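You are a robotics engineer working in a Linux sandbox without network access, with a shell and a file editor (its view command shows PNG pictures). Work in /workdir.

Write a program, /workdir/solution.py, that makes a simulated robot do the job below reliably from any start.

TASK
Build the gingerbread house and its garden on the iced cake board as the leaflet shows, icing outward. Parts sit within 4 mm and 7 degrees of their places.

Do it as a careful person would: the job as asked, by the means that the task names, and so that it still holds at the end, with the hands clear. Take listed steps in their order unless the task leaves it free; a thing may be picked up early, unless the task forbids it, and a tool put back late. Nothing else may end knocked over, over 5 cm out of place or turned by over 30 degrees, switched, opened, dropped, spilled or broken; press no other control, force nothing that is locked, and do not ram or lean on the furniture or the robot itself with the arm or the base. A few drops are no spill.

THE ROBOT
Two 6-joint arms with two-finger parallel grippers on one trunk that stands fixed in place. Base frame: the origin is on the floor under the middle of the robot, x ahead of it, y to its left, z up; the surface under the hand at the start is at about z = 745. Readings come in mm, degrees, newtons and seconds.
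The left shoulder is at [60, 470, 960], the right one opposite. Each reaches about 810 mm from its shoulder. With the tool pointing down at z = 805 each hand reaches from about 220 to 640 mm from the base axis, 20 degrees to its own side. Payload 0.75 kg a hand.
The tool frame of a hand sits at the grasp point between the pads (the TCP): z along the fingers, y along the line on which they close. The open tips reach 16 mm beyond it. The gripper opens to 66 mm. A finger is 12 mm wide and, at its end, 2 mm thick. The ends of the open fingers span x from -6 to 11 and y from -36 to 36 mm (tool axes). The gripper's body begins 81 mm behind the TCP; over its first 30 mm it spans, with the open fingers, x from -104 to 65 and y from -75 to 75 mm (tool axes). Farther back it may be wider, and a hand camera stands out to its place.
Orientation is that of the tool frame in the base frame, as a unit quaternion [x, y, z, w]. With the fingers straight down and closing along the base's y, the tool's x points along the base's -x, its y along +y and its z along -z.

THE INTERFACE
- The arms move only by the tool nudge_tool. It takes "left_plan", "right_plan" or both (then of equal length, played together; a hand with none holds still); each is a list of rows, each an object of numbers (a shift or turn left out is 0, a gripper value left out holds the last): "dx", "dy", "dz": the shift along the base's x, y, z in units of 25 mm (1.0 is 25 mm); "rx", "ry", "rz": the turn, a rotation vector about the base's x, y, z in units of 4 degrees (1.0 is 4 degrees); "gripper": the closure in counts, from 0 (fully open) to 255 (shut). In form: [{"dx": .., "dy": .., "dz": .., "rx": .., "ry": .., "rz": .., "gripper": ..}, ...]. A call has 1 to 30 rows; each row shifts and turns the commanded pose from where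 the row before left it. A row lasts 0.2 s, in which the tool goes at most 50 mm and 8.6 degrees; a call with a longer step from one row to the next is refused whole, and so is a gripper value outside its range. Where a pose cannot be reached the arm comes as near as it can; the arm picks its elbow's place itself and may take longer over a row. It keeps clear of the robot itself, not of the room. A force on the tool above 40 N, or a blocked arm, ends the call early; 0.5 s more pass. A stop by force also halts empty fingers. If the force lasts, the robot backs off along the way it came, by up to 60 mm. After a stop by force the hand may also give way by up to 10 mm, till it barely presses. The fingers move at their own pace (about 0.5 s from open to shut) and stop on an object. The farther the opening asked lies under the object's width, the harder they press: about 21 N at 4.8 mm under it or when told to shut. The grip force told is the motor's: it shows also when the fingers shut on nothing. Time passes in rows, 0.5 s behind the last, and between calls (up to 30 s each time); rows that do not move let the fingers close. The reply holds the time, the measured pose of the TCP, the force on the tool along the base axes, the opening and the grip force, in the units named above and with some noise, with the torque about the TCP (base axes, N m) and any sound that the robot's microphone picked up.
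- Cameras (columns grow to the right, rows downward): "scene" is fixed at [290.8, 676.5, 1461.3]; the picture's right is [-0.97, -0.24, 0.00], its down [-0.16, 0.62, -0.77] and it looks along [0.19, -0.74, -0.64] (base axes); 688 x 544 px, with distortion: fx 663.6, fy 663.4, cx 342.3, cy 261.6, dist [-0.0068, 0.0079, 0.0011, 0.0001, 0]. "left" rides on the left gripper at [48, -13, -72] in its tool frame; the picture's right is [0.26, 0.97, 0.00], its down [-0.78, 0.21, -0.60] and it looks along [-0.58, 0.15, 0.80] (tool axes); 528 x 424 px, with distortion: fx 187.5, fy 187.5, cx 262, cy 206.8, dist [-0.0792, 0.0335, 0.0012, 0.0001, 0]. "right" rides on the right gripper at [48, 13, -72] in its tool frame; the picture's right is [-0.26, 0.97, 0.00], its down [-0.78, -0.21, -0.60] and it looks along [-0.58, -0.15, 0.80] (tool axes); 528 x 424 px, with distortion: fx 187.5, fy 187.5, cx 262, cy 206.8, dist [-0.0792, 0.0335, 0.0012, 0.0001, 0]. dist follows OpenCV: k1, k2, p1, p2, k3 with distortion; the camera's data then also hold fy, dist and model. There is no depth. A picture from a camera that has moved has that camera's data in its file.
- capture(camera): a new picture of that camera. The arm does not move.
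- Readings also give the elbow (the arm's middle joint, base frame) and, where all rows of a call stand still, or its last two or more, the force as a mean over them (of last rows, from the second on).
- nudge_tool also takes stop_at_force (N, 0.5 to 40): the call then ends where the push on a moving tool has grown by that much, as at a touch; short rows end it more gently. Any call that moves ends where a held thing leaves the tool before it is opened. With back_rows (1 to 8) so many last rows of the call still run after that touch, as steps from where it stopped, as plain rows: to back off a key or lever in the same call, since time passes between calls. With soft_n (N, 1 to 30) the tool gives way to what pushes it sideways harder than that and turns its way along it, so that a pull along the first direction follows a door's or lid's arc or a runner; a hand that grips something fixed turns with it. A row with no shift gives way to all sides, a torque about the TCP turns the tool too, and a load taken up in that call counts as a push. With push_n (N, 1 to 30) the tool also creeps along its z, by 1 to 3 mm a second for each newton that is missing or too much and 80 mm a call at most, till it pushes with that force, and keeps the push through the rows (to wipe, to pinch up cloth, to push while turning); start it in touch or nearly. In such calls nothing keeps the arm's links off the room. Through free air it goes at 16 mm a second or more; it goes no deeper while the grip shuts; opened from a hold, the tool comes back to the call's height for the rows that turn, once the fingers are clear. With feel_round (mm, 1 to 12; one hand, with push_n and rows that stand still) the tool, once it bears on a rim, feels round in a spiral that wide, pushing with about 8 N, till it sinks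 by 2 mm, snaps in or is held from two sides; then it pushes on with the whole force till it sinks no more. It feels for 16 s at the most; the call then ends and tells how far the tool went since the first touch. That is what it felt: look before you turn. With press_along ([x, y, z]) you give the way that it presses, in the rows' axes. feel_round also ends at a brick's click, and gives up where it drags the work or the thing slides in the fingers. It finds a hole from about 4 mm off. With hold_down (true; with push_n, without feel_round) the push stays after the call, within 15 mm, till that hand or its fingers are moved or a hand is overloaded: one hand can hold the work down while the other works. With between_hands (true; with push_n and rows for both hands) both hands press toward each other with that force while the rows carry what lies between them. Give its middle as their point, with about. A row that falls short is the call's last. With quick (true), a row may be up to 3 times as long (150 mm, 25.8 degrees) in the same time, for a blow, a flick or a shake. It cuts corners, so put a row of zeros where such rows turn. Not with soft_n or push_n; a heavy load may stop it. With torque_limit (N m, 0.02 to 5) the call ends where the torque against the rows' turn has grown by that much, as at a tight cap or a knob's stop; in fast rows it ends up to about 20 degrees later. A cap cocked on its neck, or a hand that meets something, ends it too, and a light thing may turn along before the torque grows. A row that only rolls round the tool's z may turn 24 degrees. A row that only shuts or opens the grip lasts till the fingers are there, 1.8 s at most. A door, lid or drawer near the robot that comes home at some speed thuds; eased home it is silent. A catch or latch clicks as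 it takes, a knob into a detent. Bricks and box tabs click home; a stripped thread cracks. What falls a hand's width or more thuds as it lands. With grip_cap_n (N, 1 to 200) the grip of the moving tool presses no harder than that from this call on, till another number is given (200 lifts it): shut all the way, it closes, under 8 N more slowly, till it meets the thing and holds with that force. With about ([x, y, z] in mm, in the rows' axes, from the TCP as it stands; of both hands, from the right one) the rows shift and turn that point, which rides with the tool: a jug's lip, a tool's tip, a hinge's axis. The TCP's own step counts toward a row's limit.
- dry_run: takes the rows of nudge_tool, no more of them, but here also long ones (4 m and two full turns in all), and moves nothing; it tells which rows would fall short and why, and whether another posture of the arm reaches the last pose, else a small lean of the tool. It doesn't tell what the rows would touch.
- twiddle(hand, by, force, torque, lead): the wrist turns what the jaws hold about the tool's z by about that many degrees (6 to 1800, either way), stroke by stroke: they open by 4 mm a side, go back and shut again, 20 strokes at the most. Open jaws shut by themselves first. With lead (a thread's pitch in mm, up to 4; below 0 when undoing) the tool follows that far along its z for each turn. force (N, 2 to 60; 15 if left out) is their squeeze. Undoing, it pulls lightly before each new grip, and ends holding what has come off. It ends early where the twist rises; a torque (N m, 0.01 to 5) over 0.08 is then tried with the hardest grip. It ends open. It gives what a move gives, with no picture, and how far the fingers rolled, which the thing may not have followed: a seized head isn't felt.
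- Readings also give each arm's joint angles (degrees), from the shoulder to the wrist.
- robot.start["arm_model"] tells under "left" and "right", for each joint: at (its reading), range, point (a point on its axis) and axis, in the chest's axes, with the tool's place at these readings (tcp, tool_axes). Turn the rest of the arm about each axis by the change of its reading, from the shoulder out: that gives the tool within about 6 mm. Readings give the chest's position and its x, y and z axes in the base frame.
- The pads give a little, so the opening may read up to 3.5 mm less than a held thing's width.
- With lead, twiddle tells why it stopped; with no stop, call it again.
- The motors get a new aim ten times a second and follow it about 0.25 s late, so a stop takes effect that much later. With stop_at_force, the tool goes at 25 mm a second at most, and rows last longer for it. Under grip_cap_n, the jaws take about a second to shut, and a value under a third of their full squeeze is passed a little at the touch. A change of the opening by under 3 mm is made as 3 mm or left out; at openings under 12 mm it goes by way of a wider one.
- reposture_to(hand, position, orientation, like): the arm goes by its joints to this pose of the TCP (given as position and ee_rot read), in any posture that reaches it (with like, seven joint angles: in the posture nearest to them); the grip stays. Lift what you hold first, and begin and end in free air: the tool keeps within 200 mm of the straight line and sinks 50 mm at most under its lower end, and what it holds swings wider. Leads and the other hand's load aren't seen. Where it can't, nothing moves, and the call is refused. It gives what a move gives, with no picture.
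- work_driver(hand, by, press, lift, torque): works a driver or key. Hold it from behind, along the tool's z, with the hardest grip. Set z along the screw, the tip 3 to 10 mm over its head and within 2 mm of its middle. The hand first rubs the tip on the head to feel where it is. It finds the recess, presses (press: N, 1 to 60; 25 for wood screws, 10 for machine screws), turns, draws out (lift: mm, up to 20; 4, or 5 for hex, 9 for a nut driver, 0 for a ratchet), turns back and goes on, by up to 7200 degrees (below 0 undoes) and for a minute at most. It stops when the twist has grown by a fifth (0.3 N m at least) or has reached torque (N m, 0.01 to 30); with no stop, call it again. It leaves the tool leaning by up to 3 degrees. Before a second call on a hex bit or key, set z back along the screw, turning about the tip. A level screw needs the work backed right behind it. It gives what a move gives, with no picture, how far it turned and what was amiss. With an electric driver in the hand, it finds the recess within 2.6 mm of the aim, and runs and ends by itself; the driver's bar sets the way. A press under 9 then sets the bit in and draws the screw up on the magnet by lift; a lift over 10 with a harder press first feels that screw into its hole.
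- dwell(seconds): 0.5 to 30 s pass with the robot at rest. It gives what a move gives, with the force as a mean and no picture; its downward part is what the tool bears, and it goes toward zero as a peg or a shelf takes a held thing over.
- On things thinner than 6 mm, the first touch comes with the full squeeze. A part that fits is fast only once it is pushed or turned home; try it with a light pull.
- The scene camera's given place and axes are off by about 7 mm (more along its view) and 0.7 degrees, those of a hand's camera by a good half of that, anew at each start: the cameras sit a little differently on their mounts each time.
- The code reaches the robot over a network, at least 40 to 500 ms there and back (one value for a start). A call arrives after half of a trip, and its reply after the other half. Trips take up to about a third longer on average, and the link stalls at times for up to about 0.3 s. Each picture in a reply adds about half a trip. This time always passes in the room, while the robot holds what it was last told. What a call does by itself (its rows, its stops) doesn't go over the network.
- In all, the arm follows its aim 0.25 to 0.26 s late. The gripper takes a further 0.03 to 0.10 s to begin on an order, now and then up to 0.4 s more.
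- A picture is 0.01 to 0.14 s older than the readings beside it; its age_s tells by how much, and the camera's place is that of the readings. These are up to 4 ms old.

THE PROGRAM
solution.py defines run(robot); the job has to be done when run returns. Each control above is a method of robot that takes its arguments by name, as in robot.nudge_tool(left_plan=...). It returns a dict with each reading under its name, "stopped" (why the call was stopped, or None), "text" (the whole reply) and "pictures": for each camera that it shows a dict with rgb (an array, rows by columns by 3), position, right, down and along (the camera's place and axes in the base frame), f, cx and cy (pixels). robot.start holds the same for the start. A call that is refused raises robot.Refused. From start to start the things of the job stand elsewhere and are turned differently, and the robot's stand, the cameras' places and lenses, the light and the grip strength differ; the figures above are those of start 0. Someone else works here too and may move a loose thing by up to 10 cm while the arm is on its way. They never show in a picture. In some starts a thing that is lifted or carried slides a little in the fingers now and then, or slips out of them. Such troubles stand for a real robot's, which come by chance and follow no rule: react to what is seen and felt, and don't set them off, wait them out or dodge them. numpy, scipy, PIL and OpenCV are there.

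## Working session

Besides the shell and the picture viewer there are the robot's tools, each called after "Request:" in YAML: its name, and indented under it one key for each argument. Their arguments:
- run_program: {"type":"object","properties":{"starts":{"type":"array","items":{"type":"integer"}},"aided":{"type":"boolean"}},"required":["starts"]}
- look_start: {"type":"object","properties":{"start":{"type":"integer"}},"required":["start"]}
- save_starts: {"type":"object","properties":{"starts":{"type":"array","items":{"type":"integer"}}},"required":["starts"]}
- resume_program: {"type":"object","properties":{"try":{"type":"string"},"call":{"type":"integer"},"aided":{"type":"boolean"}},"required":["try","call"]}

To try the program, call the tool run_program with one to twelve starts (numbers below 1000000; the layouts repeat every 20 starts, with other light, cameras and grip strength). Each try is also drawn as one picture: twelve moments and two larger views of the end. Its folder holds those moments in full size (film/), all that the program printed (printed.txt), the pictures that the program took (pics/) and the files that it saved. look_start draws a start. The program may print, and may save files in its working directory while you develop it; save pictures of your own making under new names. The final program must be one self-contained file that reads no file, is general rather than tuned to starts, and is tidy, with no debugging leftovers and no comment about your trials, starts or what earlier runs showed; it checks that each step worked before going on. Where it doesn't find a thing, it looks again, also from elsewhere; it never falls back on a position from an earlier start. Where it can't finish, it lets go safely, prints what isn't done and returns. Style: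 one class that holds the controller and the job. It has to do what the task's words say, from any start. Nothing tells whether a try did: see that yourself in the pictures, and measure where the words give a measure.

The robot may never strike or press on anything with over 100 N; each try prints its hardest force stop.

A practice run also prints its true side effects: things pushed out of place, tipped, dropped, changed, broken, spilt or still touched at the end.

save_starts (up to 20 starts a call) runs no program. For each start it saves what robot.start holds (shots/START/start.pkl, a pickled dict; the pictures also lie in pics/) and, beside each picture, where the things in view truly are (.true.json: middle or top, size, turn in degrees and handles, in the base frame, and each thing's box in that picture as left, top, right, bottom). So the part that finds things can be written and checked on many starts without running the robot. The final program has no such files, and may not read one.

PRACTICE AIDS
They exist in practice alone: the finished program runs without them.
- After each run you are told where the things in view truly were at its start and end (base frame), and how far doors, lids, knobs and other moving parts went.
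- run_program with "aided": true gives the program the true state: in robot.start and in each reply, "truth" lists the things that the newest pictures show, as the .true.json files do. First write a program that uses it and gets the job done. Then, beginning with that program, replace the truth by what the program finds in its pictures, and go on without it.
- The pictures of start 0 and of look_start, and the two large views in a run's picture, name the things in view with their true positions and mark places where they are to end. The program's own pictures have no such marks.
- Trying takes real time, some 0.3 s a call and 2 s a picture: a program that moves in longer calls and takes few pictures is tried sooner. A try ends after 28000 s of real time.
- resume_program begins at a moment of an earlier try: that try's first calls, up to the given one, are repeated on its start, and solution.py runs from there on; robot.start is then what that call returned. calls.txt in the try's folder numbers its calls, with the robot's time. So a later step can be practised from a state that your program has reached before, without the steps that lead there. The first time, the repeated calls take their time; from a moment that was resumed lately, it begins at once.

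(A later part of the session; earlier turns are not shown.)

```bash
cd /workdir && cat src/f_plan.py
```

```text
# ---------------------------------------------------------------- planning
# A grasp is the tool's pose in the part's frame. An option is a grasp by one hand at one pose of the part.

PINCH = np.array([4.3, 0, 11.0])  # the middle of the finger tips' contact, in the tool's frame
CAMERA = np.array([48, 0, -72.0])  # about where a hand's camera is; a lollipop's ball is not to hide its stem from there
PLAY = 9.0  # how much wider than a part the fingers open
HANDOVER_COST, STOPOVER_COST = 2.0, 1.0
# Balls that hold a hand with half of the room that two hands keep: x, y, z in the tool's frame, and radius.
HAND_BALLS = np.array([(4.3, 0, 11, 8.5), (3, 0, 0, 12), (2, 0, -14, 16), (0, 0, -35, 22), (0, 0, -62, 33), (45, 0, -84, 36),
                       (0, -50, -95, 38), (0, 50, -95, 38), (-83, 0, -116, 43), (-15, 0, -122, 52)])
EASY = 2.5  # the cost of a grasp that is still at ease


def crowd(solids, floor=TABLE):
    return Record(solids=solids, floor=floor, Ti=np.array([inv(s.T) for s in solids]).reshape(-1, 4, 4),
                  boxes=np.array([s.form.box for s in solids]).reshape(-1, 2, 3).transpose(1, 0, 2))


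def slack(movers, things, enough=4.0):
    """By how much the movers keep more than their margins from the table and the things, up to enough."""
    least = enough
    for mover in movers:
        form = mover.form
        least = min(least, np.min(form.balls[:, :3] @ mover.T[2, :3] - form.balls[:, 3]) + mover.T[2, 3] - things.floor - mover.margin)
        T = things.Ti @ mover.T
        rough = box_distance(things.boxes, T[:, :3, :3] @ form.middle + T[:, :3, 3]) - form.radius - mover.margin
        for k in np.argsort(rough):
            if least < -12 or rough[k] >= least:
                break
            least = room_between(things.solids[k].form, form, T[k], least + mover.margin) - mover.margin
    return least


def strain(arm, tools):
    """What it costs an arm to take tool poses: nothing at ease, and infinitely much out of reach."""
    spare = leeway(inverse(arm.hand, tools) - arm.errors[:6]) / DEG
    cost = np.sum(np.square(np.maximum(1 - spare / [10, 8, 22, 25, 22, 12], 0)) * [1, 1, 2.5, 1, 2, 1], -1)
    return np.where(spare.min(-1) > 0, cost, np.inf)


def grasp_set(kind, touch, across, along, width, depth, cost):
    """Grasps that touch there, close across and point along; each has a width, a depth to back out of and a cost."""
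    G, ones = poses(touch, across, along) @ pose(-PINCH), np.ones(len(along))
    lever = G[:, :3, :3] @ PINCH + G[:, :3, 3] - kind.centre
    return Record(G=G, width=width * ones, depth=depth * ones, lever=lever, cost=cost + np.linalg.norm(lever, axis=1) / 120)


def chosen(grasps, keep):
    return Record(**{name: values[keep] for name, values in vars(grasps).items()})


def gathered(kind, options):
    """The grasps of some options, each at its option's cost."""
    G, width, depth, cost = (np.array([getattr(o, name) for o in options]) for name in ("G", "width", "depth", "cost"))
    return grasp_set(kind, G[:, :3, :3] @ PINCH + G[:, :3, 3], G[:, :3, 1], G[:, :3, 2], width, depth, cost)


def as_options(grasps, hand):
    return [Record(hand=hand, G=G, width=width, depth=depth, cost=cost) for G, width, depth, cost in zip(grasps.G, grasps.width, grasps.depth, grasps.cost)]


def signs(rng, count):
    return rng.choice((-1.0, 1.0), (count, 1))


def face_grasps(kind, rng, count):
    def within(x, z):
        return distance(kind.form, grasps.G[:, :3, :3] @ (x, 0, z) + grasps.G[:, :3, 3]) < -1

    along = unit(rng.normal(size=(12 * count, 3)) * [1, 0, 1])
    grasps = grasp_set(kind, rng.uniform(*kind.form.box, along.shape) * [1, 0, 1], signs(rng, len(along)) * Y, along, kind.width, 0, 0)
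    grasps = chosen(grasps, within(4, 15) & ~within(4, -40))
    grasps = chosen(grasps, np.flatnonzero(within(-0.5, 14) & within(9, 14) & within(4, 7))[:count])
    x, _, z = np.einsum("gpi,gij->jgp", kind.form.balls[:, :3] - grasps.G[:, None, :3, 3], grasps.G[:, :3, :3])
    grasps.depth = np.minimum(17 - np.where(np.abs(x - 4) < 10 - 0.2 * z, z, 5).min(1), 55)
    grasps.cost += 0.12 * sum(~within(x, z) for z in (-5, 0, 5) for x in (0.2 * z - 4, 12 - 0.2 * z)) + grasps.depth / 100
    return grasps


def sample_grasps(kind, rng, count=2500):
    """Random grasps of a kind of part."""
    if kind.form.slabs:
        return face_grasps(kind, rng, count)
    across = unit(rng.normal(size=(count, 3)) * [1, 1, 0.55 if kind.form is LOLLIPOP else 0])
    side = unit(np.cross(across, Z))
    if kind.form is STICK:
        lean = rng.uniform(-1, 1, (count, 1))
        along = side * np.cos(lean) + Z * np.sin(lean)
        return grasp_set(kind, rng.uniform(-45, 45, (count, 1)) * Z - along * 1.5, across, along, kind.width, 6 / np.cos(lean[:, 0]) + 8, 0)
    lean = rng.uniform(-1, 1, (count, 1)) * (2.5 if kind.form is LOLLIPOP else 1.6)
    along = side * np.sin(lean) + np.cross(side, across) * -np.cos(lean)
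    grasps = grasp_set(kind, kind.centre + along * 0.5, across, along, kind.width, 16, np.square(across[:, 2]) * 2)
    if kind.form is LOLLIPOP:
        grasps.cost += np.clip(grasps.G[:, 2, :3] @ unit(CAMERA - PINCH) * 8 - 5.6, 0, 1.6)
    stem = PINCH - grasps.G[:, None, 2, :3] * np.arange(12, 54, 5)[:, None]
    stem[..., 1] = np.abs(stem[..., 1]) - kind.width / 2
    return chosen(grasps, (distance(FINGERS[1], stem.reshape(-1, 3)).reshape(count, -1).min(1) > 4.5) & (np.abs(across[:, 2]) < 0.78))


def symmetries(kind):
    """The turns of a part that leave it as it is."""
    if kind.form.slabs:
        return np.array([flat(0, 0, angle, 0) for angle in ((0,) if kind.colour == "ginger" else (0, np.pi))])
    spins = np.array([flat(0, 0, angle, 0) for angle in np.arange(30) * 12 * DEG])
    return np.r_[spins, spins @ pose(R=rot(X * np.pi))] if kind.form is STICK else spins


def backed(tool, by):
    return shifted(tool, -tool[..., :3, 2] * np.asarray(by)[..., None])


def make_offer(arm, kind, grasps, T, way, rise):
    """The costs for an arm of the grasps on a part at each of the poses T, from which it is to rise along way."""
    tools = T[:, None] @ grasps.G
    cost = np.max([strain(arm, t) for t in (tools, shifted(tools, way * rise), backed(tools, grasps.depth + 14))], 0)
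    torque = np.linalg.norm(np.cross(grasps.lever @ T[:, :3, :3].transpose(0, 2, 1), way), axis=-1)
    cost = cost + grasps.cost + 0.8 * (1 + tools[..., 2, 2]) + torque / 70
    lowest = np.min([tools[..., 2, :] @ (x, y, z, 1) for x, z in ((0, 15), (9, 15)) for y in (-13, 13)]
                    + [tools[..., 2, :] @ (x, y, -81, 1) for x in (-24, 24) for y in (-75, 75)], 0)
    cost = np.where(lowest > TABLE + 1, cost, np.inf)
    return Record(arm=arm, kind=kind, grasps=grasps, T=T, way=way, rise=rise, tools=tools, cost=cost, checked={})


def clearance_cost(offer, turn, g, things):
    """What the nearness of other things adds to the cost of an option."""
    if (turn, g) not in offer.checked:
        hand, grasps, tool = offer.arm.hand, offer.grasps, offer.tools[turn, g]
        wide, back = grasps.width[g] + PLAY, grasps.depth[g] + 14
        least = 4.0
        for T, gap in ((tool, wide), (backed(tool, back), wide), (backed(tool, back / 2), wide),
                       (shifted(tool, offer.way * offer.rise), grasps.width[g]), (shifted(tool, offer.way * offer.rise / 2), grasps.width[g])):
            least = slack(hand_solids(hand, T, gap) + arm_solids(hand, inverse(hand, T))[:1], things, least)
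            if least < 0:
                break
        if least >= 0:
            least = min(least, room_between(PALMS[hand], offer.kind.form, inv(grasps.G[g]), 10) - 6)
        offer.checked[turn, g] = np.square(1 - least / 4) * 1.2 if least >= 0 else np.inf
    return offer.checked[turn, g]


def option(offer, turn, g, cost):
    grasps = offer.grasps
    return Record(hand=offer.arm.hand, G=grasps.G[g], width=grasps.width[g], depth=grasps.depth[g], T=offer.T[turn],
                  way=offer.way, rise=offer.rise, cost=cost)


def families(cost, tools, lever, grain=45):
    """The usable options in families of like grasps, the cheapest first; of each family, ever dearer members."""
    turn, g = np.nonzero(np.isfinite(cost))
    order = np.argsort(cost[turn, g])
    turn, g = turn[order], g[order]
    traits = np.c_[tools[turn, g, :3, 2] * 2.6, tools[turn, g, :3, 1] * 0.8, lever[g] / grain].round().astype(int)
    _, first, family = np.unique((traits + 8) @ 16 ** np.arange(9), return_index=True, return_inverse=True)
    for k in np.argsort(first):
        members = np.flatnonzero(family == k)
        members = members[np.unique(np.geomspace(1, len(members), 9).astype(int)) - 1]
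        yield list(zip(turn[members], g[members]))


def free_options(offer, things, wanted=40, tried=120, grain=45):
    """A varied choice of an offer's options that touch nothing, cheapest first."""
    found = []
    for family in itertools.islice(families(offer.cost, offer.tools, offer.grasps.lever, grain), tried):
        for turn, g in family:
            if np.isfinite(clearance_cost(offer, turn, g, things)):
                found.append(option(offer, turn, g, offer.cost[turn, g] + clearance_cost(offer, turn, g, things)))
                break
        if len(found) == wanted:
            break
    return sorted(found, key=lambda o: o.cost)


def direct_options(take, give, things, limit=np.inf):
    """The cheapest pair of options found that take and give a part with one grasp, or None."""
    cost, best = take.cost + give.cost, None
    by_end = [families(cost, np.broadcast_to(end.tools, give.tools.shape), give.grasps.lever) for end in (give, take)]
    for family in itertools.chain(*[itertools.islice(each, 60) for each in by_end]):
        for turn, g in family:
            if cost[turn, g] < limit - 0.1 and np.isfinite(clearance_cost(take, 0, g, things)):
                total = cost[turn, g] + clearance_cost(take, 0, g, things) + clearance_cost(give, turn, g, things)
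                if total < limit:
                    limit, best = total, [option(take, 0, g, 0), option(give, turn, g, total)]
    return best


def cost_of(plan):
    return plan[-1].cost if plan else np.inf


def cheapest(plans):
    return min(plans, key=cost_of, default=None)


def others_built(board, name, place):
    """The parts that are in their places when one goes into its own as the last of its step."""
    steps = STEPS[:[step for step, _ in STEPS].index(name) + 1]
    return [solid(KINDS[step].form, board @ other) for step, places in steps for other in places if other is not place]


def remoteness(hand, T):
    """Roughly what it costs a hand that a pose lies beyond its reach from straight above."""
    return max(np.linalg.norm((T[:3, 3] - SHOULDER[hand])[:2]) - 580, 0) / 45


def resting_poses(kind, board, front, things, rng, keep_off=(), count=900):
    """Poses in which a sweet may lie clear of all things, on the board or on the table behind its front."""
    found, standing = [], crowd([s for s in things.solids if s.form is not BOARD], -np.inf)
    for x, y, yaw in rng.uniform((front + 20, -420, -np.pi), (600, 330, np.pi), (count, 3)):
        T = flat(x, y, yaw) @ lying_poses(kind.form)[0]
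        if slack([solid(kind.form, T, margin=25)], crowd(keep_off, -np.inf)) < 0:
            continue
        if np.all(np.abs(apply(inv(board) @ T, kind.form.balls[:, :3])[:, :2]) < BOARD.box[1, :2] - 12):
            T = shifted(T, Z * (BOARD_TOP - TABLE))
            if slack([solid(kind.form, T, margin=15)], standing) > 0 and distance(BEADS, apply(inv(board) @ T, kind.form.balls[:, :3])).min() > 8:
                found.append(T)
        elif slack([solid(kind.form, T, margin=20)], crowd(things.solids, -np.inf)) > 0:
            found.append(T)
    return found


def poses_over(kind, rest, rng, count=600):
    """Tilted and raised poses from which a part falls to a resting pose, and how bad a fall that is for each."""
    tilts = unit(rng.normal(size=(count, 3)) * (X + Y)) * rng.uniform(0, 1.2, (count, 1)) ** 2
    T = rest @ rng.choice(symmetries(kind), count)
    T[:, :3, :3] = Rotation.from_rotvec(tilts).as_matrix() @ T[:, :3, :3]
    lowest = [np.min(P[..., 2, :3] @ kind.form.balls[:, :3].T - kind.form.balls[:, 3], -1) + P[..., 2, 3] for P in (rest, T)]
    T[:, 2, 3] += lowest[0] - lowest[1] + rng.uniform(0, 4, count) ** 2
    return T, (T - rest)[:, 2] @ np.r_[kind.centre, 1] + 25 * np.linalg.norm(tilts, axis=1)


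def handle_grasps(form, rng, count=600):
    """The handle by which a thing is slid, and grasps of it: the board's long pairs of beads, or the lip at a rack's end."""
    lean, side, along = rng.uniform(-1, 1, (count, 1)), signs(rng, count), rng.uniform(-20, 20, (count, 1))
    if form is BOARD:
        handle, across, lengthwise = kind(BEADS, "pink", 21, (0, 0, 0), ()), X, Y
        touch = side * X * 46 + (32 + along) * Y + (4.5 * np.cos(lean) + 4.7 * np.abs(np.sin(lean))) * Z
    else:
        handle, across, lengthwise, lean = kind(form, "wood", 11, (0, 0, 0), ()), Y, X, lean * 0.6
        touch = side * Y * (form.box[1, 1] - 6.9) + along * X + (form.box[1, 2] + 0.5) * Z
    return handle, grasp_set(handle, touch, signs(rng, count) * across, np.sin(lean) * lengthwise - np.cos(lean) * Z, handle.width, 14, 0)


def lane(form, start, goal):
    """The room that a thing sweeps as it slides."""
    return [solid(form, between(start, goal, share)) for share in (0, 0.25, 0.5, 0.75, 1)]


def arrived(T, goal):
    shift, turn = apart(T, goal)
    return shift < 12 and turn < 5 * DEG


def crowding(options):
    """For each pair of grasps: what it costs that two hands with them are close, infinitely much if they are too close."""
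    centres = np.array([apply(o.G, HAND_BALLS[:, :3]) for o in options])
    room = np.inf
    for i, j in itertools.product(range(len(HAND_BALLS)), repeat=2):
        room = np.minimum(room, cdist(centres[:, i], centres[:, j]) - HAND_BALLS[i, 3] - HAND_BALLS[j, 3])
    return np.where(room > 0, np.maximum(1 - room / 10, 0), np.inf)


def meeting_pose(arms, first, second, things, rng, count=3000):
    """A pose of the part in free air at which both hands have their grasps with ease, or None."""
    T = np.tile(np.eye(4), (count, 1, 1))
    T[:, :3, :3] = Rotation.random(count, random_state=rng).as_matrix()
    T[:, :3, 3] = rng.uniform((320, -90, 930), (450, 90, 1040), (count, 3)) - T[:, :3, :3] @ apply(second.G, PINCH)
    cost = 0
    for o in (first, second):
        cost = cost + strain(arms[o.hand], T @ o.G) + strain(arms[o.hand], backed(T @ o.G, o.depth + 45)) + (1 + (T @ o.G)[:, 2, 2]) ** 2
    for k in np.argsort(cost)[:12]:
        if np.isfinite(cost[k]):
            hands = [hand_solids(o.hand, T[k] @ o.G, 66) for o in (first, second)]
            limbs = [arm_solids(o.hand, inverse(o.hand, T[k] @ o.G)) for o in (first, second)]
            if min(slack(sum(hands + limbs, []), things, 25), slack(limbs[0], crowd(limbs[1] + hands[1]), 25),
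                   slack(limbs[1], crowd(hands[0]), 25)) >= 25:
                return T[k]
    return None


def relay_options(arms, kind, takes, gives, things, rng):
    """The cheapest chain of options found that passes a part from hand to hand, once or more often, or None."""
    if not takes or not gives:
        return None
    grasps = sample_grasps(kind, rng, 160)
    middles = [o for hand in HANDS for o in as_options(grasps, hand) if room_between(PALMS[hand], kind.form, inv(o.G), 10) > 6]
    nodes = takes + middles + gives
    hands, costs = np.array([o.hand for o in nodes]), np.array([o.cost for o in nodes])
    links = np.where(hands[:, None] != hands, crowding(nodes) + costs[:, None] + HANDOVER_COST, np.inf)
    links[-len(gives):] = links[:, :len(takes)] = np.inf
    for _ in range(40):
        total, before, _ = dijkstra(links, indices=range(len(takes)), return_predecessors=True, min_only=True)
        path = [len(nodes) - len(gives) + np.argmin((total + costs)[-len(gives):])]
        if np.isinf(total[path[0]]):
            break
        while path[0] >= len(takes):
            path.insert(0, before[path[0]])
        plan = [nodes[path[0]]]
        for a, b in zip(path, path[1:]):
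            meeting = meeting_pose(arms, nodes[a], nodes[b], things, rng)
            if meeting is None:
                links[a] += 0.3
                links[:, b] += 0.3
                break
            plan.append(Record(**vars(nodes[b]), meeting=meeting))
        else:
            plan[-1].cost += total[path[-1]]
            return plan
    return None
```

```bash
cd /workdir && cat src/h_job.py
```

```text
    # ---- handling

    def holder(self, part):
        return next((arm for arm in self.arms.values() if arm.held is part), None)

    def company(self, part, reach):
        """The part and the things near it."""
        middle = apply(world(part), part.form.middle)
        return [part] + [body for body in self.bodies if body.known and body is not part and body.form is not LEAFLET
                         and not self.holder(body) and box_distance(body.form.box, apply(inv(world(body)), middle)) < reach]

    def confirm(self, arm, part):
        """Looks at a part and its neighbours; one that is not seen where it was is missing."""
        if self.holder(part):
            if self.check_hold(self.holder(part), helpers=[arm]) is False:
                raise Setback(f"the {part.name} is not seen in the fingers")
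            return
        bodies = self.company(part, 40)
        verdicts = self.look(arm, bodies)
        if verdicts[0] is False:
            self.lose(next((body for body, found in zip(bodies, verdicts) if body is part.parent and found is False), part))
            raise Setback(f"the {part.name} is not where it was")

    def leave(self, arm):
        """Takes the hand out of a tight spot by the way that it came."""
        exit_, arm.exit = arm.exit, None
        if exit_ is not None:
            self.glide(arm, exit_, free=not arm.held)
            self.rest(arm)

    def let_go(self, arm):
        arm.held = None
        self.set_gap(arm, arm.grasp.width + PLAY)
        arm.exit = backed(world(arm.tool), arm.grasp.depth + 16)
        self.leave(arm)

    def grips(self, arm):
        return max(arm.grasp.width - 5, 1.5) < arm.gap < arm.grasp.width + 3

    def reach_for(self, arm, part, option, grip, press=0.0):
        """Brings the open fingers round a part, by sight, and shuts them on it."""
        def tool(back):
            return backed(world(part) @ option.G, back)

        pinch, standoff = [apply(option.G, PINCH)], option.depth + 14
        if doubt(self.belief, part, arm.tool, pinch) > 3:
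            self.watch(arm, self.company(part, 40), arm.tool, pinch, good=1.5)
            self.confirm(arm, part)
        self.travel(arm, angles_for(arm, tool(standoff + 6)), option.width + PLAY, self.holder(part) is None)
        self.confirm(arm, part)
        arm.grasp, arm.exit, W = option, tool(standoff + 6), gauge(tool(0), [PINCH])
        self.settle(arm, tool(standoff), W, 1.8)
        self.glide(arm, tool(0))
        self.settle(arm, tool(0), W, 1.1)
        if press:
            self.inch(arm, shifted(tool(0), -Z * press), W, free=False)
        self.set_gap(arm, 0, grip)
        if not self.grips(arm):
            self.let_go(arm)
            raise Setback(f"the fingers missed the {part.name}")

    def take_over(self, arm, part):
        """Notes that a part now rides with the arm, centred and squared up by its fingers."""
        H = inv(world(arm.tool)) @ world(part)
        by_faces = part.form.slabs and abs(H[1, 1]) > 0.7
        if by_faces:
            H = pose(PINCH) @ pose(R=rot(np.cross(H[:3, 1], Y) * np.sign(H[1, 1]))) @ pose(-PINCH) @ H
        middle = apply(H, part.kind.centre if part.form is LOLLIPOP else apply(inv(H), PINCH) * (X + Z if by_faces else Z))
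        if not self.holder(part):
            part.haunts = [(part.parent, part.T)]
        set_frame(self.belief, part, shifted(H, -Y * middle[1]), six(1.0, 1.5), arm.tool)
        arm.held, arm.taken, arm.tries = part, part.T, 0

    def check_grasp(self, arm):
        """Calls for a new plan if the part has slid or turned too far in the fingers."""
        shift, turn = apart(inv(arm.held.T), arm.grasp.G)
        if shift > 7 or turn > 9 * DEG:
            arm.grasp.G = inv(arm.held.T)
            raise Setback(f"the {arm.held.name} has slid in the fingers")

    def check_hold(self, arm, bodies=(), helpers=()):
        """Sees how the part lies in the fingers now, and where some other things are; tells whether the part was found."""
        if not self.grips(arm):
            raise Setback(f"the {arm.held.name} has slipped out")
        loosen(self.belief, arm.held, six(0.6, 0.8))
        views = [self.picture(camera) for camera in (*helpers, arm, None)]
        for view in views:
            self.examine(view, bodies)
        return self.follow(views, arm.held)

    def count_try(self, part):
        """Counts a try to take a part; what eludes the hands again and again was something else."""
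        part.misses += 1
        if part.misses > 3:
            self.lose(part)
            part.ghosts, part.haunts, part.misses = part.ghosts + [world(part)], [], 0
            raise Setback(f"that was not the {part.name}")

    def pick(self, part, option):
        arm = self.arms[option.hand]
        self.count_try(part)
        self.reach_for(arm, part, option, part.kind.grip)
        self.take_over(arm, part)
        part.misses = 0
        start, arm.exit = world(part), shifted(world(arm.tool), option.way * option.rise)
        self.leave(arm)
        found = self.check_hold(arm, self.company(part, 80)[1:])
        short = 20 if found is False else option.rise - (world(part) - start)[:3, 3] @ option.way
        if short > 8:
            self.glide(arm, shifted(world(arm.tool), option.way * short), free=False)

    def hand_over(self, part, option):
        giver, taker = self.holder(part), self.arms[option.hand]
        self.travel(giver, angles_for(giver, option.meeting @ inv(part.T)))
        self.check_hold(giver)
        self.reach_for(taker, part, option, part.kind.grip)
        self.take_over(taker, part)
        taker.exit = None
        self.let_go(giver)
        self.check_hold(taker, helpers=[giver])

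    def set_down(self, part, option):
        """Lays a part down for the time being."""
        arm = self.holder(part)
        self.travel(arm, angles_for(arm, shifted(option.T, Z * 34) @ inv(part.T)))
        self.check_hold(arm, self.company(part, 120)[1:])
        arm.exit = world(arm.tool)
        self.glide(arm, shifted(option.T, Z * 4) @ inv(part.T))
        self.inch(arm, shifted(option.T, -Z) @ inv(part.T), free=False)
        hang(self.belief, part, None)
        loosen(self.belief, part, six(2, 4))
        self.let_go(arm)

    def standing(self, part, seat):
        """How high a part's keys stand above a seat on the board, how far aside (in the seat's axes), and its angle to the seat."""
        D = inv(world(self.board) @ seat) @ world(part)
        D = min((D @ turn for turn in symmetries(part.kind)), key=lambda T: -np.trace(T))
        off, way = apply(D, part.kind.keys) - part.kind.keys, part.kind.way
        angle = np.linalg.norm(rotvec(D[:3, :3])) if part.form.slabs else np.arccos(min(D[2, 2], 1))
        return Record(height=np.mean(off @ way), top=np.max(off @ way), aside=off.mean(0) * (way == 0), angle=angle)

    def sits(self, part, seat, drop=0):
        """Whether a part is in a seat, or so close over it that it drops in."""
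        stands, (top, aside, angle) = self.standing(part, seat), part.kind.within
        return -4 < stands.top < top + drop and np.linalg.norm(stands.aside) < (part.kind.play if drop else aside) and stands.angle < angle * DEG

    def over_seat(self, part, height, aside=0):
        """The tool's pose that holds a part at a height above its seat."""
        return world(self.board) @ part.seat @ pose(part.kind.way * height + aside) @ part.turn @ inv(part.T)

    def surroundings(self, part):
        """The board and those of its parts that are near one."""
        return [self.board] + [body for body in self.company(part, part.kind.clear + 90)[1:] if body.parent is self.board]

    def sight(self, part, base):
        """Sees anew, by all cameras, how a part stands to the board and to the parts in their places; tells whether it was found."""
        for body in base[1:]:
            if body.place is not None:
                set_frame(self.belief, body, body.place, six(0.7, 0.4), self.board)
        loosen(self.belief, part, six(0.7, 1.0))
        loosen(self.belief, self.board, six([0.8, 0.8, 0.2], [0.05, 0.05, 0.4]))
        views = [self.picture(camera) for camera in (*self.arms.values(), None)]
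        boards = [self.examine(view, base)[0] for view in views]
        if False in boards and True not in boards:
            self.lose(self.board)
            raise Setback("the board is not where it was")
        return self.follow(views, part)

    def sight_well(self, arm, part, base, anew):
        """Has the other hand's camera watch a part that the arm holds over its seat, from elsewhere if it sees too little."""
        way_in = [s for rise in (0, part.kind.clear) for s in hand_solids(arm.hand, self.over_seat(part, rise), 30)]
        verdicts = []
        loosen(self.belief, part, self.freedom(part) * 0.15)
        for again in range(3):
            self.watch(self.other(arm), [part] + base, self.board, part.kind.keys, way_in, anew=anew or again > 0)
            verdicts.append(self.sight(part, base))
            if verdicts[-1] and doubt(self.belief, part, self.board, part.kind.keys) < 1.1 + 0.5 * again:
                return
        if False in verdicts and True not in verdicts:
            raise Setback(f"the {part.name} is not seen in the fingers")

    def lower(self, part, stop, aside, W, push):
        """Takes a part down to a height; where it is held back, it is pushed straight along its way with up to that force.
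        Gives how far aside it was each time that it bore on something, or nothing if it got there."""
        arm, kind, force, trail = self.holder(part), part.kind, 0, []
        way = (world(self.board) @ part.seat)[:3, :3] @ kind.way
        while (before := self.standing(part, part.seat).height) > stop + 1:
            step = 1.5 if force else min(max(before - stop, 3), 8 if kind.engage + 8 < before < kind.clear - 5 else 4.5)
            give = yielding(arm, apply(world(part), kind.keys.mean(0)), -way * force)
            self.inch(arm, self.over_seat(part, before - step, aside), W, False, give)
            trail.append(stands := self.standing(part, part.seat))
            if before - stands.height > 1.3:
                aside, force = stands.aside if force else aside, 0
            elif force >= push or stands.height < 1.5:
                return [each.aside for each in trail if each.height < stands.height + 1.2]
            else:
                force += 2.5
        return []

    def put(self, part, option):
        """Lowers a part into its place under the eyes of all cameras, and lets it go there.
        Where it does not go in, it is tried wherever the place is then most likely to be; deep in a slot, it is pushed harder."""
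        arm, kind, part.seat, part.turn = self.holder(part), part.kind, option.place, option.turn
        spotter, way = self.other(arm), (world(self.board) @ part.seat)[:3, :3] @ kind.way
        arm.tries += 1
        self.travel(arm, angles_for(arm, self.over_seat(part, kind.clear + 22)))
        base, arm.exit, part.haunts = self.surroundings(part), world(arm.tool), [(self.board, part.seat)]
        self.check_hold(arm, base)
        guesses, touches, jams = SCATTER @ np.eye(3)[kind.way == 0], [], 0
        pointing = (inv(world(self.board) @ part.seat) @ world(arm.tool))[:3, 2] * (X + Y)
        likeliest = -pointing / max(np.linalg.norm(pointing), 0.5) * STEM_DRIFT * (part.form is LOLLIPOP)
        for attempt in itertools.count():
            self.rest(arm)
            if not self.grips(arm):
                raise Setback(f"the {part.name} has slipped out")
            if attempt % 6 == 0 or self.sight(part, base) is False:
                self.sight_well(arm, part, base, attempt > 0)
                odds = (1 + np.sum((guesses - likeliest) ** 2, 1) / 4) ** -2
            if attempt and self.sits(part, part.seat, kind.drop):
                break
            if attempt >= 11 + min(jams, 8):
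                raise Setback(f"the {part.name} does not go in")
            self.check_grasp(arm)
            stands = self.standing(part, part.seat)
            jams += bool(touches) and max(stands.height + 8, 20) < kind.engage
            hover = stands.height if attempt else kind.clear + 3
            if touches:
                hover += 4.5
                misses = np.sum(((guesses - np.array(touches + [stands.aside])[:, None]) / kind.play) ** 4, 2)
                odds = odds * (1 - 0.92 * np.exp(-misses.min(0)))
                self.inch(arm, shifted(world(arm.tool), way * 5), free=False)
            chance = np.exp(-np.sum(((guesses[:, None] - guesses) / kind.play) ** 2, 2)) @ odds
            aside = guesses[np.argmax(chance)] if stands.height > kind.engage - 5 else 0
            W = gauge(world(arm.tool), apply(part.T, kind.keys), way)
            self.settle(arm, self.over_seat(part, hover, aside), W, 0.85 if hover < kind.engage + 12 else 1.2, hover > kind.clear)
            stop = kind.engage + 3.5 if hover > kind.engage + 12 else kind.drop or -3
            touches = self.lower(part, stop, aside, W, min(kind.push + 2.5 * jams, 10))
        if part.form is LOLLIPOP:
            self.settle(arm, self.over_seat(part, 0), gauge(world(arm.tool), [part.T[:3, 3]]), 0.8, False)
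        hang(self.belief, part, self.board)
        if kind.drop:
            part.T = shifted(part.T, -Z * (self.standing(part, part.seat).height - 0.5))
            loosen(self.belief, part, six(kind.drop / 4, 0))
        self.let_go(arm)
        self.check_seat(part, base, spotter)
        part.place = option.place

    def check_seat(self, part, base, spotter):
        """Sees that a part still sits in its seat with the hand off it; where it seems not to, looks again from elsewhere."""
        for again in range(3):
            if again:
                self.watch(spotter, [part] + base, self.board, part.kind.keys, anew=True)
            loosen(self.belief, part, six(1.0, 1.2))
            found = self.sight(part, base)
            sure = found and doubt(self.belief, part, self.board, part.kind.keys) < 1.3
            if (sure or again and found is not False) and self.sits(part, part.seat):
                return
        if found is False or self.standing(part, part.seat).height < -7:
            self.lose(part)
        raise Setback(f"the {part.name} does not sit in its place")

    def slide(self, body, goal):
        """Slides the empty board or a rack over the table to a pose."""
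        for _ in range(4):
            start, (handle, grasps) = world(body), handle_grasps(body.form, self.rng)
            if arrived(start, goal):
                return
            end = between(start, goal, 125 / max(apart(start, goal)[0], 125))
            skew = np.abs(np.cross(grasps.lever @ start[:3, :3].T, unit(end[:3, 3] - start[:3, 3]))[:, 2])
            offers = [make_offer(arm, handle, grasps, start[None], Z, 0) for arm in self.arms.values()]
            for offer in offers:
                offer.cost = offer.cost + strain(offer.arm, end @ grasps.G) + skew / 30
< truncated lines 274-343 >
...t_fall(self, part):
        """Options that let go of a part as low as the hand gets, if it cannot be laid down as it lies in the fingers."""
        kind, arm, things, best = part.kind, self.holder(part), crowd(self.solids([part]) + BOUNDS), None
        grasps = gathered(kind, [self.held_grasp(arm)])
        for rest in sorted(resting_poses(kind, world(self.board), self.front, things, self.rng), key=lambda T: remoteness(arm.hand, T))[:25]:
            T, fall = poses_over(kind, rest, self.rng)
            offer = make_offer(arm, kind, grasps, T, Z, 34)
            offer.cost += fall[:, None] / 3
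            best = cheapest([best] + [[None, o] for o in free_options(offer, things, 2, 12)])
        if best:
            best[-1].place = None
        return best

    def free_places(self, name):
        return [place for place in dict(STEPS)[name] if not any(part.place is place for part in self.parts(name))]

    def plan(self, part, place, ahead=False):
        """Options that bring a part to a place on the board, or nearer to it: one to take it, and one for each grasp after that.
        Planned ahead, they are for the time when the part's step is due, except for those that only lay it down."""
        kind, board, arm, things = part.kind, world(self.board), self.holder(part), self.solids([part])
        if ahead:
            things = [s for s in things if s.body.parent is None] + others_built(board, part.name, place)
        things, grasps = crowd(things + BOUNDS), sample_grasps(kind, self.rng)
        gives = self.give_offers(kind, grasps, board @ place)
        if arm:
            held, takes = [self.held_grasp(arm)], []
            offer = self.give_offers(kind, gathered(kind, held), board @ place, [arm])[0]
            offer.cost += 3 * max(arm.tries - 1, 0)
            plan = cheapest([None, o] for o in free_options(offer, things))
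        else:
            held, takes = [], self.take_offers(kind, grasps, world(part), part.parent is self.board)
            plan = cheapest(direct_options(take, give, things) for take, give in zip(takes, gives))
        if cost_of(plan) > 5.5 and (kind.form.slabs or kind.form is STICK):
            takes, gives = ([o for offer in offers for o in free_options(offer, things, 120, 320, kind.form.radius / 4)] for offers in (takes, gives))
            plan = cheapest([plan, relay_options(self.arms, kind, held + takes, gives, things, self.rng)])
        elif cost_of(plan) > 5.5 and (not plan or part.stopovers < 4):
            gives = [o for offer in gives for o in free_options(offer, things)]
            plan = cheapest([plan, gives and self.stopover(part, [solid(BOARD, board)] * ahead, gives, things)])
            far_hand = max(HANDS, key=lambda hand: remoteness(hand, world(part)))
            if cost_of(plan) > 6.5 and any(o.hand == far_hand for o in gives):
                plan = self.stopover(part, (), as_options(sample_grasps(kind, self.rng, 40), far_hand)) or plan
        if plan and not hasattr(plan[-1], "place"):
            plan[-1].place, plan[-1].turn = place, inv(board @ place @ pose(kind.way * kind.drop)) @ plan[-1].T
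        return plan

    def carry_out(self, part, plan):
        if not plan:
            if self.holder(part):
                self.holder(part).tries += 1
            elif part.parent is None:
                self.count_try(part)
            raise Setback(f"no grasp brings the {part.name} to its place")
        if not self.holder(part):
            self.pick(part, plan[0])
        for option in plan[1:]:
            arm = self.holder(part)
            self.check_grasp(arm)
            if option.hand != arm.hand:
                self.hand_over(part, option)
        part.stopovers += plan[-1].place is None
        if plan[-1].place is None:
            self.set_down(part, plan[-1])
        else:
            self.put(part, plan[-1])

    def access(self, board, name, place):
        """What it costs to give a part into a place last of its step, with the board at that pose and grasps to spare."""
        kind, built, costs = KINDS[name], crowd([solid(BOARD, board)] + others_built(board, name, place)), [12] * 3
        if id(place) not in self.studies:
            self.studies[id(place)] = sample_grasps(kind, self.rng, 1500 if kind.form.slabs else 600), {hand: {} for hand in HANDS}
        grasps, checked = self.studies[id(place)]
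        for offer in self.give_offers(kind, grasps, board @ place):
            offer.checked = checked[offer.arm.hand]
            costs += [o.cost + 0.7 * (o.hand == "left") for o in free_options(offer, built, 4, 60, 15)]
        return sorted(costs)[:3] @ np.array([0.55, 0.3, 0.15])

    def room_for(self, body, goal):
        """How much room the other boards and racks, with what they bear, leave a thing on its way to a pose."""
        fixed = [s for s in self.solids(self.family(body)) if not s.body.kind or s.body.parent]
        return slack(lane(body.form, world(body), goal)[1:], crowd(fixed + BOUNDS, -np.inf), 15)

    def working_pose(self):
        """A pose of the board, not far from its own, in which all places are within easy reach."""
        start, tasks = world(self.board), [(name, place) for name, places in STEPS[4:] for place in places]
        pulls = np.unique(np.linspace(0, max(start[0, 3] - self.front - 60, 0), 8))
        moves = itertools.product(-pulls, np.arange(-180, 181, 30), (0, -15, 15, -30, 30))
        best, least = start, np.inf
        for bother, x, y, turn in sorted((np.hypot(x, y) / 160 + abs(turn) / 30 + 0.6 * any((x, y, turn)), x, y, turn) for x, y, turn in moves):
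            board, worst = shifted(start, (x, y, 0)) @ flat(0, 0, turn * DEG, 0), 0
            if bother + 0.8 > least:
                break
            room = self.room_for(self.board, board) if bother else 15
            bother += np.inf if room < 3 else (15 - room) / 20
            for task in list(tasks):
                if bother + worst >= least:
                    break
                cost = self.access(board, *task)
                if cost > worst:
                    worst, tasks = cost, [task] + [other for other in tasks if other is not task]
            if bother + worst < least:
                best, least = board, bother + worst
        return best

    def reach_cost(self, part, move=0):
        grasps = sample_grasps(part.kind, self.rng, 800)
        return min(offer.cost.min() for offer in self.take_offers(part.kind, grasps, shifted(world(part), move)))

    def rack_pose(self, rack):
        """The nearest pose of a rack in which all that it bears is within easy reach."""
        start, parts = world(rack), self.family(rack)[1:]
        axis = start[:3, 1] * -np.sign(start[0, 1])
        for pull, way in itertools.product(range(25, 130, 15), (axis, -X)):
            goal = shifted(start, way * pull)
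            if self.room_for(rack, goal) > 2 and all(self.reach_cost(part, way * (pull - 12)) < EASY for part in parts):
                return goal
        return start

    # ---- the job

    def takes_up(self, part, room):
        return slack([solid(part.form, world(part), margin=10)], crowd(room, -np.inf)) < 0

    def clear(self, room, but=None):
        """Lays aside the loose sweets that take up some room, off the board if that can be done."""
        for part in self.bodies:
            if part.kind and part.parent is None and part is not but and self.takes_up(part, room):
                plan = self.stopover(part, room + [solid(BOARD, world(self.board))]) or self.stopover(part, room)
                if plan:
                    self.carry_out(part, plan)
                    part.stopovers = 0

    def fetch(self, body, goal):
        """Slides a thing to a pose, having laid aside the sweets that are in its way; tells whether it had to."""
        if arrived(world(body), goal):
            return False
        self.clear(lane(body.form, world(body), goal)[1:])
        self.slide(body, goal)
        return True

    def prepare(self):
        """Slides the empty board to where its places are within reach. Sweets that would have to be laid down on the way to their
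        places are laid ready now, while nothing stands between the arms."""
        while self.board_moves:
            self.board_goal = self.working_pose() if self.board_goal is None else self.board_goal
            moved = self.fetch(self.board, self.board_goal)
            self.board_goal, self.board_moves = None, (self.board_moves - 1) * moved
        for name, places in STEPS[7:]:
            for part, place in zip(self.parts(name), places):
                while part.stopovers < 3 + 2 * self.takes_up(part, [solid(BOARD, world(self.board))]):
                    plan = self.plan(part, place, ahead=True)
                    if not plan or plan[-1].place is not None:
                        break
                    self.carry_out(part, plan)
        self.prepared = True

    def free_hands(self):
        """Takes the hands out of tight spots after a setback, and notes what has left them."""
        for arm in self.arms.values():
            if arm.held and not self.grips(arm):
                self.lose(arm.held)
            if arm.exit is not None and not arm.held:
                self.set_gap(arm, arm.grasp.width + PLAY)
            self.leave(arm)

    def lay_down(self):
        """Empties the hands onto a free spot, where what they held is to be seen anew."""
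        for part in [arm.held for arm in self.arms.values() if arm.held]:
            self.carry_out(part, self.stopover(part) or self.short_fall(part))
            self.lose(part)

    def recover(self):
        """Frees the hands and finds what is missing. A sweet that is not due or will not go in is laid down, to be taken anew."""
        self.free_hands()
        if any(arm.held and not arm.held.form.slabs and (arm.tries > 1 or arm.held is not self.due) for arm in self.arms.values()):
            self.lay_down()
        self.find_missing()

    def next_task(self):
        """The part and the place that are due, or None."""
        for name, places in STEPS:
            parts = self.parts(name)
            for part in parts:
                if part.place is None and part.parent is self.board:
                    part.place = next((place for place in self.free_places(name) if self.sits(part, place)), None)
            free = self.free_places(name)
            if free:
                if len(free) > 1 and name not in self.orders:
                    self.orders[name] = max(free, key=lambda place: self.access(world(self.board), name, place))
                place = self.orders[name] if len(free) > 1 else free[0]
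                ranks = [(not self.holder(part), part.parent is not self.board, part.parent is None and meant is not place, k)
                         for k, (part, meant) in enumerate(zip(parts, places)) if part.place is None]
                return parts[min(ranks)[-1]], place
        return None

    def recheck(self, part):
        """Takes a close look at a part that seems to have left its place; if it has, and it bears no other, it is due again."""
        part.seat, part.place = part.place, None
        set_frame(self.belief, part, part.seat, six(1.0, 1.2), self.board)
        try:
            self.check_seat(part, self.surroundings(part), min(self.arms.values(), key=lambda arm: remoteness(arm.hand, world(part))))
        except Setback:
            if part.kind.colour not in ("ginger", "green"):
                raise
            part.stuck = part.known = True
            set_frame(self.belief, part, part.seat, six(1.0, 1.2), self.board)
        part.place = part.seat

    def inspect(self):
        """Looks the work over from several sides."""
        parts = self.family(self.board)[1:]
        points, weight, verdicts = np.array([apply(world(part), part.form.middle) for part in parts]), np.ones(len(parts)), []
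        for part in parts:
            set_frame(self.belief, part, part.place, six(1.5, 2.0), self.board)
        for _ in range(3):
            view, seen = self.overlook(points, weight)
            weight *= 1 - 0.85 * seen
            verdicts.append(self.examine(view, [self.board] + parts)[1:])
        for part, found in zip(parts, zip(*verdicts)):
            if not part.stuck and (False in found and True not in found or not self.sits(part, part.place)):
                self.recheck(part)

    def advance(self):
        """Does the next piece of the job; tells whether there was one."""
        self.recover()
        if not self.homes:
            self.homes = [(body, world(body)) for body in self.bodies if body.name.endswith("rack")]
            self.front = min(apply(s.T, s.form.balls[:, :3])[:, 0].min() for s in self.solids())
        if not self.prepared:
            self.prepare()
        task = self.next_task()
        if task:
            part, place = task
            self.due = part
            if any(part.parent is rack for rack, _ in self.homes) and self.reach_cost(part) > EASY:
                self.fetch(part.parent, self.rack_pose(part.parent))
            if not self.holder(part):
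                board = world(self.board)
                self.clear([solid(BOARD, board) if part.form.slabs else solid(part.form, board @ place)], part)
            perched = part.name.endswith("gumdrop") and part.parent is self.board
            plan, self.inspected = perched and self.stopover(part) or self.plan(part, place) or self.plan(part, place), False
            if not plan and part.parent is self.board and part.seat is place:
                part.place, part.stuck = place, True
            else:
                self.carry_out(part, plan)
            return True
        for rack, home in self.homes:
            if apart(world(rack), home)[0] > 35:
                self.fetch(rack, home)
        if self.inspected:
            return False
        self.inspect()
        self.inspected = True
        return True

    def build(self):
        """Goes on with the job as long as it gets anywhere, and ends with the hands empty and clear."""
        most, patience = 0, PATIENCE
        while patience:
            try:
                if not self.advance():
                    break
            except Setback as setback:
                print(f"Setback: {setback}.")
            placed = sum(body.place is not None for body in self.bodies)
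            most, patience = max(most, placed), PATIENCE if placed > most else patience - 1
        for action in [self.free_hands, self.lay_down] * 3 + [lambda arm=arm: self.retire(arm) for arm in self.arms.values()] * 2:
            try:
                action()
            except Setback as setback:
                print(f"Setback: {setback}.")
        undone = [body.name for body in self.bodies if body.kind and (body.place is None or body.stuck)]
        print("Not in place: " + ", ".join(undone) + "." if undone else "The house and its garden are built.")


def run(robot):
    Builder(robot).build()
```

```bash
cd /workdir && sed -n 270,346p src/h_job.py; cat st.py; ls /tmp/fake8 | head -80 | tr '\n' ' '
```

```text
            skew = np.abs(np.cross(grasps.lever @ start[:3, :3].T, unit(end[:3, 3] - start[:3, 3]))[:, 2])
            offers = [make_offer(arm, handle, grasps, start[None], Z, 0) for arm in self.arms.values()]
            for offer in offers:
                offer.cost = offer.cost + strain(offer.arm, end @ grasps.G) + skew / 30
            things, fixed = crowd(self.solids([body]) + BOUNDS), crowd(self.solids(self.family(body)) + BOUNDS)
            options = [o for offer in offers for o in free_options(offer, things, 6) if slack(hand_solids(o.hand, end @ o.G, 30), fixed) > 0]
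            if not options:
                raise Setback(f"no grasp slides the {body.name}")
            option = min(options, key=lambda o: o.cost)
            arm = self.arms[option.hand]
            self.reach_for(arm, body, option, 25, press=2.5)
            grasp = inv(world(body)) @ world(arm.tool)
            aim = shifted(end @ grasp, -Z * 1.5)
            self.glide(arm, aim, free=False)
            lag = (aim - world(arm.tool))[:3, 3] * (X + Y)
            self.inch(arm, shifted(aim, unit(lag) * min(np.linalg.norm(lag), 20)), free=False)
            self.rest(arm)
            moved = world(arm.tool) @ inv(grasp)
            body.T = flat(*moved[:2, 3], yaw_of(moved), start[2, 3])
            loosen(self.belief, body, six([5, 5, 0], [0, 0, 3]))
            self.let_go(arm)
            self.glide(arm, backed(world(arm.tool), 25), 15)
            self.confirm(arm, body)

    # ---- planning

    def give_offers(self, kind, grasps, T, arms=None):
        """Each arm's offer to bring a part to its seat at pose T."""
        way = T[:3, :3] @ kind.way
        seats = shifted(T, way * kind.drop) @ symmetries(kind)
        return [make_offer(arm, kind, grasps, seats, way, kind.clear + 22) for arm in arms or self.arms.values()]

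    def take_offers(self, kind, grasps, T, seated=False, arms=None):
        """Each arm's offer to take up a part that has pose T, maybe in a seat on the board."""
        way = T[:3, :3] @ kind.way if seated and kind.form.slabs else Z
        rise = kind.clear + 22 if seated else 44 if kind.form.slabs else 34
        return [make_offer(arm, kind, grasps, T[None], way, rise) for arm in (self.arms.values() if arms is None else arms)]

    def held_grasp(self, arm):
        return Record(hand=arm.hand, G=inv(arm.held.T), width=arm.grasp.width, depth=arm.grasp.depth, cost=0)

    def stopover(self, part, keep_off=(), gives=(), later=None):
        """Options that lay a part down where it can be taken up with one of the grasps that give it, maybe among the things of a
        later time. With no such grasps named, it goes in front of the right arm, or only a little aside if it was laid ready."""
        kind, arm, turns, things = part.kind, self.holder(part), symmetries(part.kind), crowd(self.solids([part]) + BOUNDS)
        grasps = gathered(kind, [self.held_grasp(arm)]) if arm else sample_grasps(kind, self.rng, 25000)
        givers, takes, best = [arm], [None], None
        if not arm:
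            usable = np.isfinite([offer.cost[0] for offer in self.take_offers(kind, grasps, world(part))])
            givers = list(itertools.compress(self.arms.values(), usable.any(1)))
            grasps = chosen(grasps, np.flatnonzero(usable.any(0))[:250])
            takes = self.take_offers(kind, grasps, world(part), arms=givers)
        onward = [(self.arms[hand], gathered(kind, [o for o in gives if o.hand == hand])) for hand in {o.hand for o in gives}]
        spots, near = [], world(part)[:2, 3] if keep_off and self.prepared else (380, -260)
        for T in resting_poses(kind, world(self.board), self.front, things, self.rng, keep_off) if givers else ():
            far = min(remoteness(giver.hand, T) for giver in givers) + min([remoteness(taker.hand, T) for taker, _ in onward] or [0])
            if far < 3:
                offers = [make_offer(taker, kind, theirs, T @ turns, Z, 34) for taker, theirs in onward]
                spots.append((far, min([offer.cost.min() for offer in offers] or [np.hypot(*T[:2, 3] - near) / 150]), T, offers))
        for _, cost, T, offers in sorted(spots, key=lambda spot: spot[0] + spot[1])[:70]:
            limit = cost_of(best)
            if cost < limit - 1.5 and offers:
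                cost = min([o.cost for offer in offers for o in free_options(offer, later or things, 3, 25)] or [np.inf])
            for giver, take in zip(givers, takes) if cost < limit - 1.5 else ():
                lay = make_offer(giver, kind, grasps, T @ turns, Z, 34)
                plan = direct_options(take, lay, things, limit - cost) if take else cheapest([None, o] for o in free_options(lay, things, 3))
                if plan:
                    plan[-1].cost += cost
                    best = cheapest([best, plan])
        if best:
            vars(best[-1]).update(place=None, cost=best[-1].cost + STOPOVER_COST)
        return best

    def short_fall(self, part):
        """Options that let go of a part as low as the hand gets, if it cannot be laid down as it lies in the fingers."""
        kind, arm, things, best = part.kind, self.holder(part), crowd(self.solids([part]) + BOUNDS), None
        grasps = gathered(kind, [self.held_grasp(arm)])
"from st import *: source + hooks, for looking into dumped states"
import sys,os
from build import source
os.makedirs('/tmp/pl',exist_ok=True); os.chdir('/tmp/pl')
open('/workdir/_all.py','w').write(source(['/workdir/hooks.py']))
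exec(compile(source(['/workdir/hooks.py']),'/workdir/_all.py','exec'))
LOG=sys.stdout
def nm(s): return getattr(s.body,'name',None) or s.colour
aims.pkl log.txt sb0.pkl si0372.pkl si0381.pkl si0390.pkl si0418.pkl si0427.pkl si0437.pkl si0468.pkl si0479.pkl si0491.pkl si0503.pkl si0534.pkl si0545.pkl si0557.pkl si0569.pkl si0599.pkl si0610.pkl si0622.pkl si0738.pkl si0749.pkl si0760.pkl si0785.pkl si0792.pkl si0800.pkl si0850.pkl si0859.pkl si0867.pkl si0895.pkl si0904.pkl si0915.pkl si0964.pkl si0976.pkl si0988.pkl si0998.pkl si1027.pkl si1039.pkl si1052.pkl si1063.pkl st0000.pkl st0393.pkl st0440.pkl st0506.pkl st0572.pkl st0625.pkl st0763.pkl st0803.pkl st0870.pkl st0918.pkl st1001.pkl st1066.pkl st1096.pkl st1125.pkl st1156.pkl st1193.pkl st1221.pkl st1250.pkl st1280.pkl st1310.pkl st1339.pkl st1368.pkl st1397.pkl st1428.pkl start.pkl views.pkl 
```

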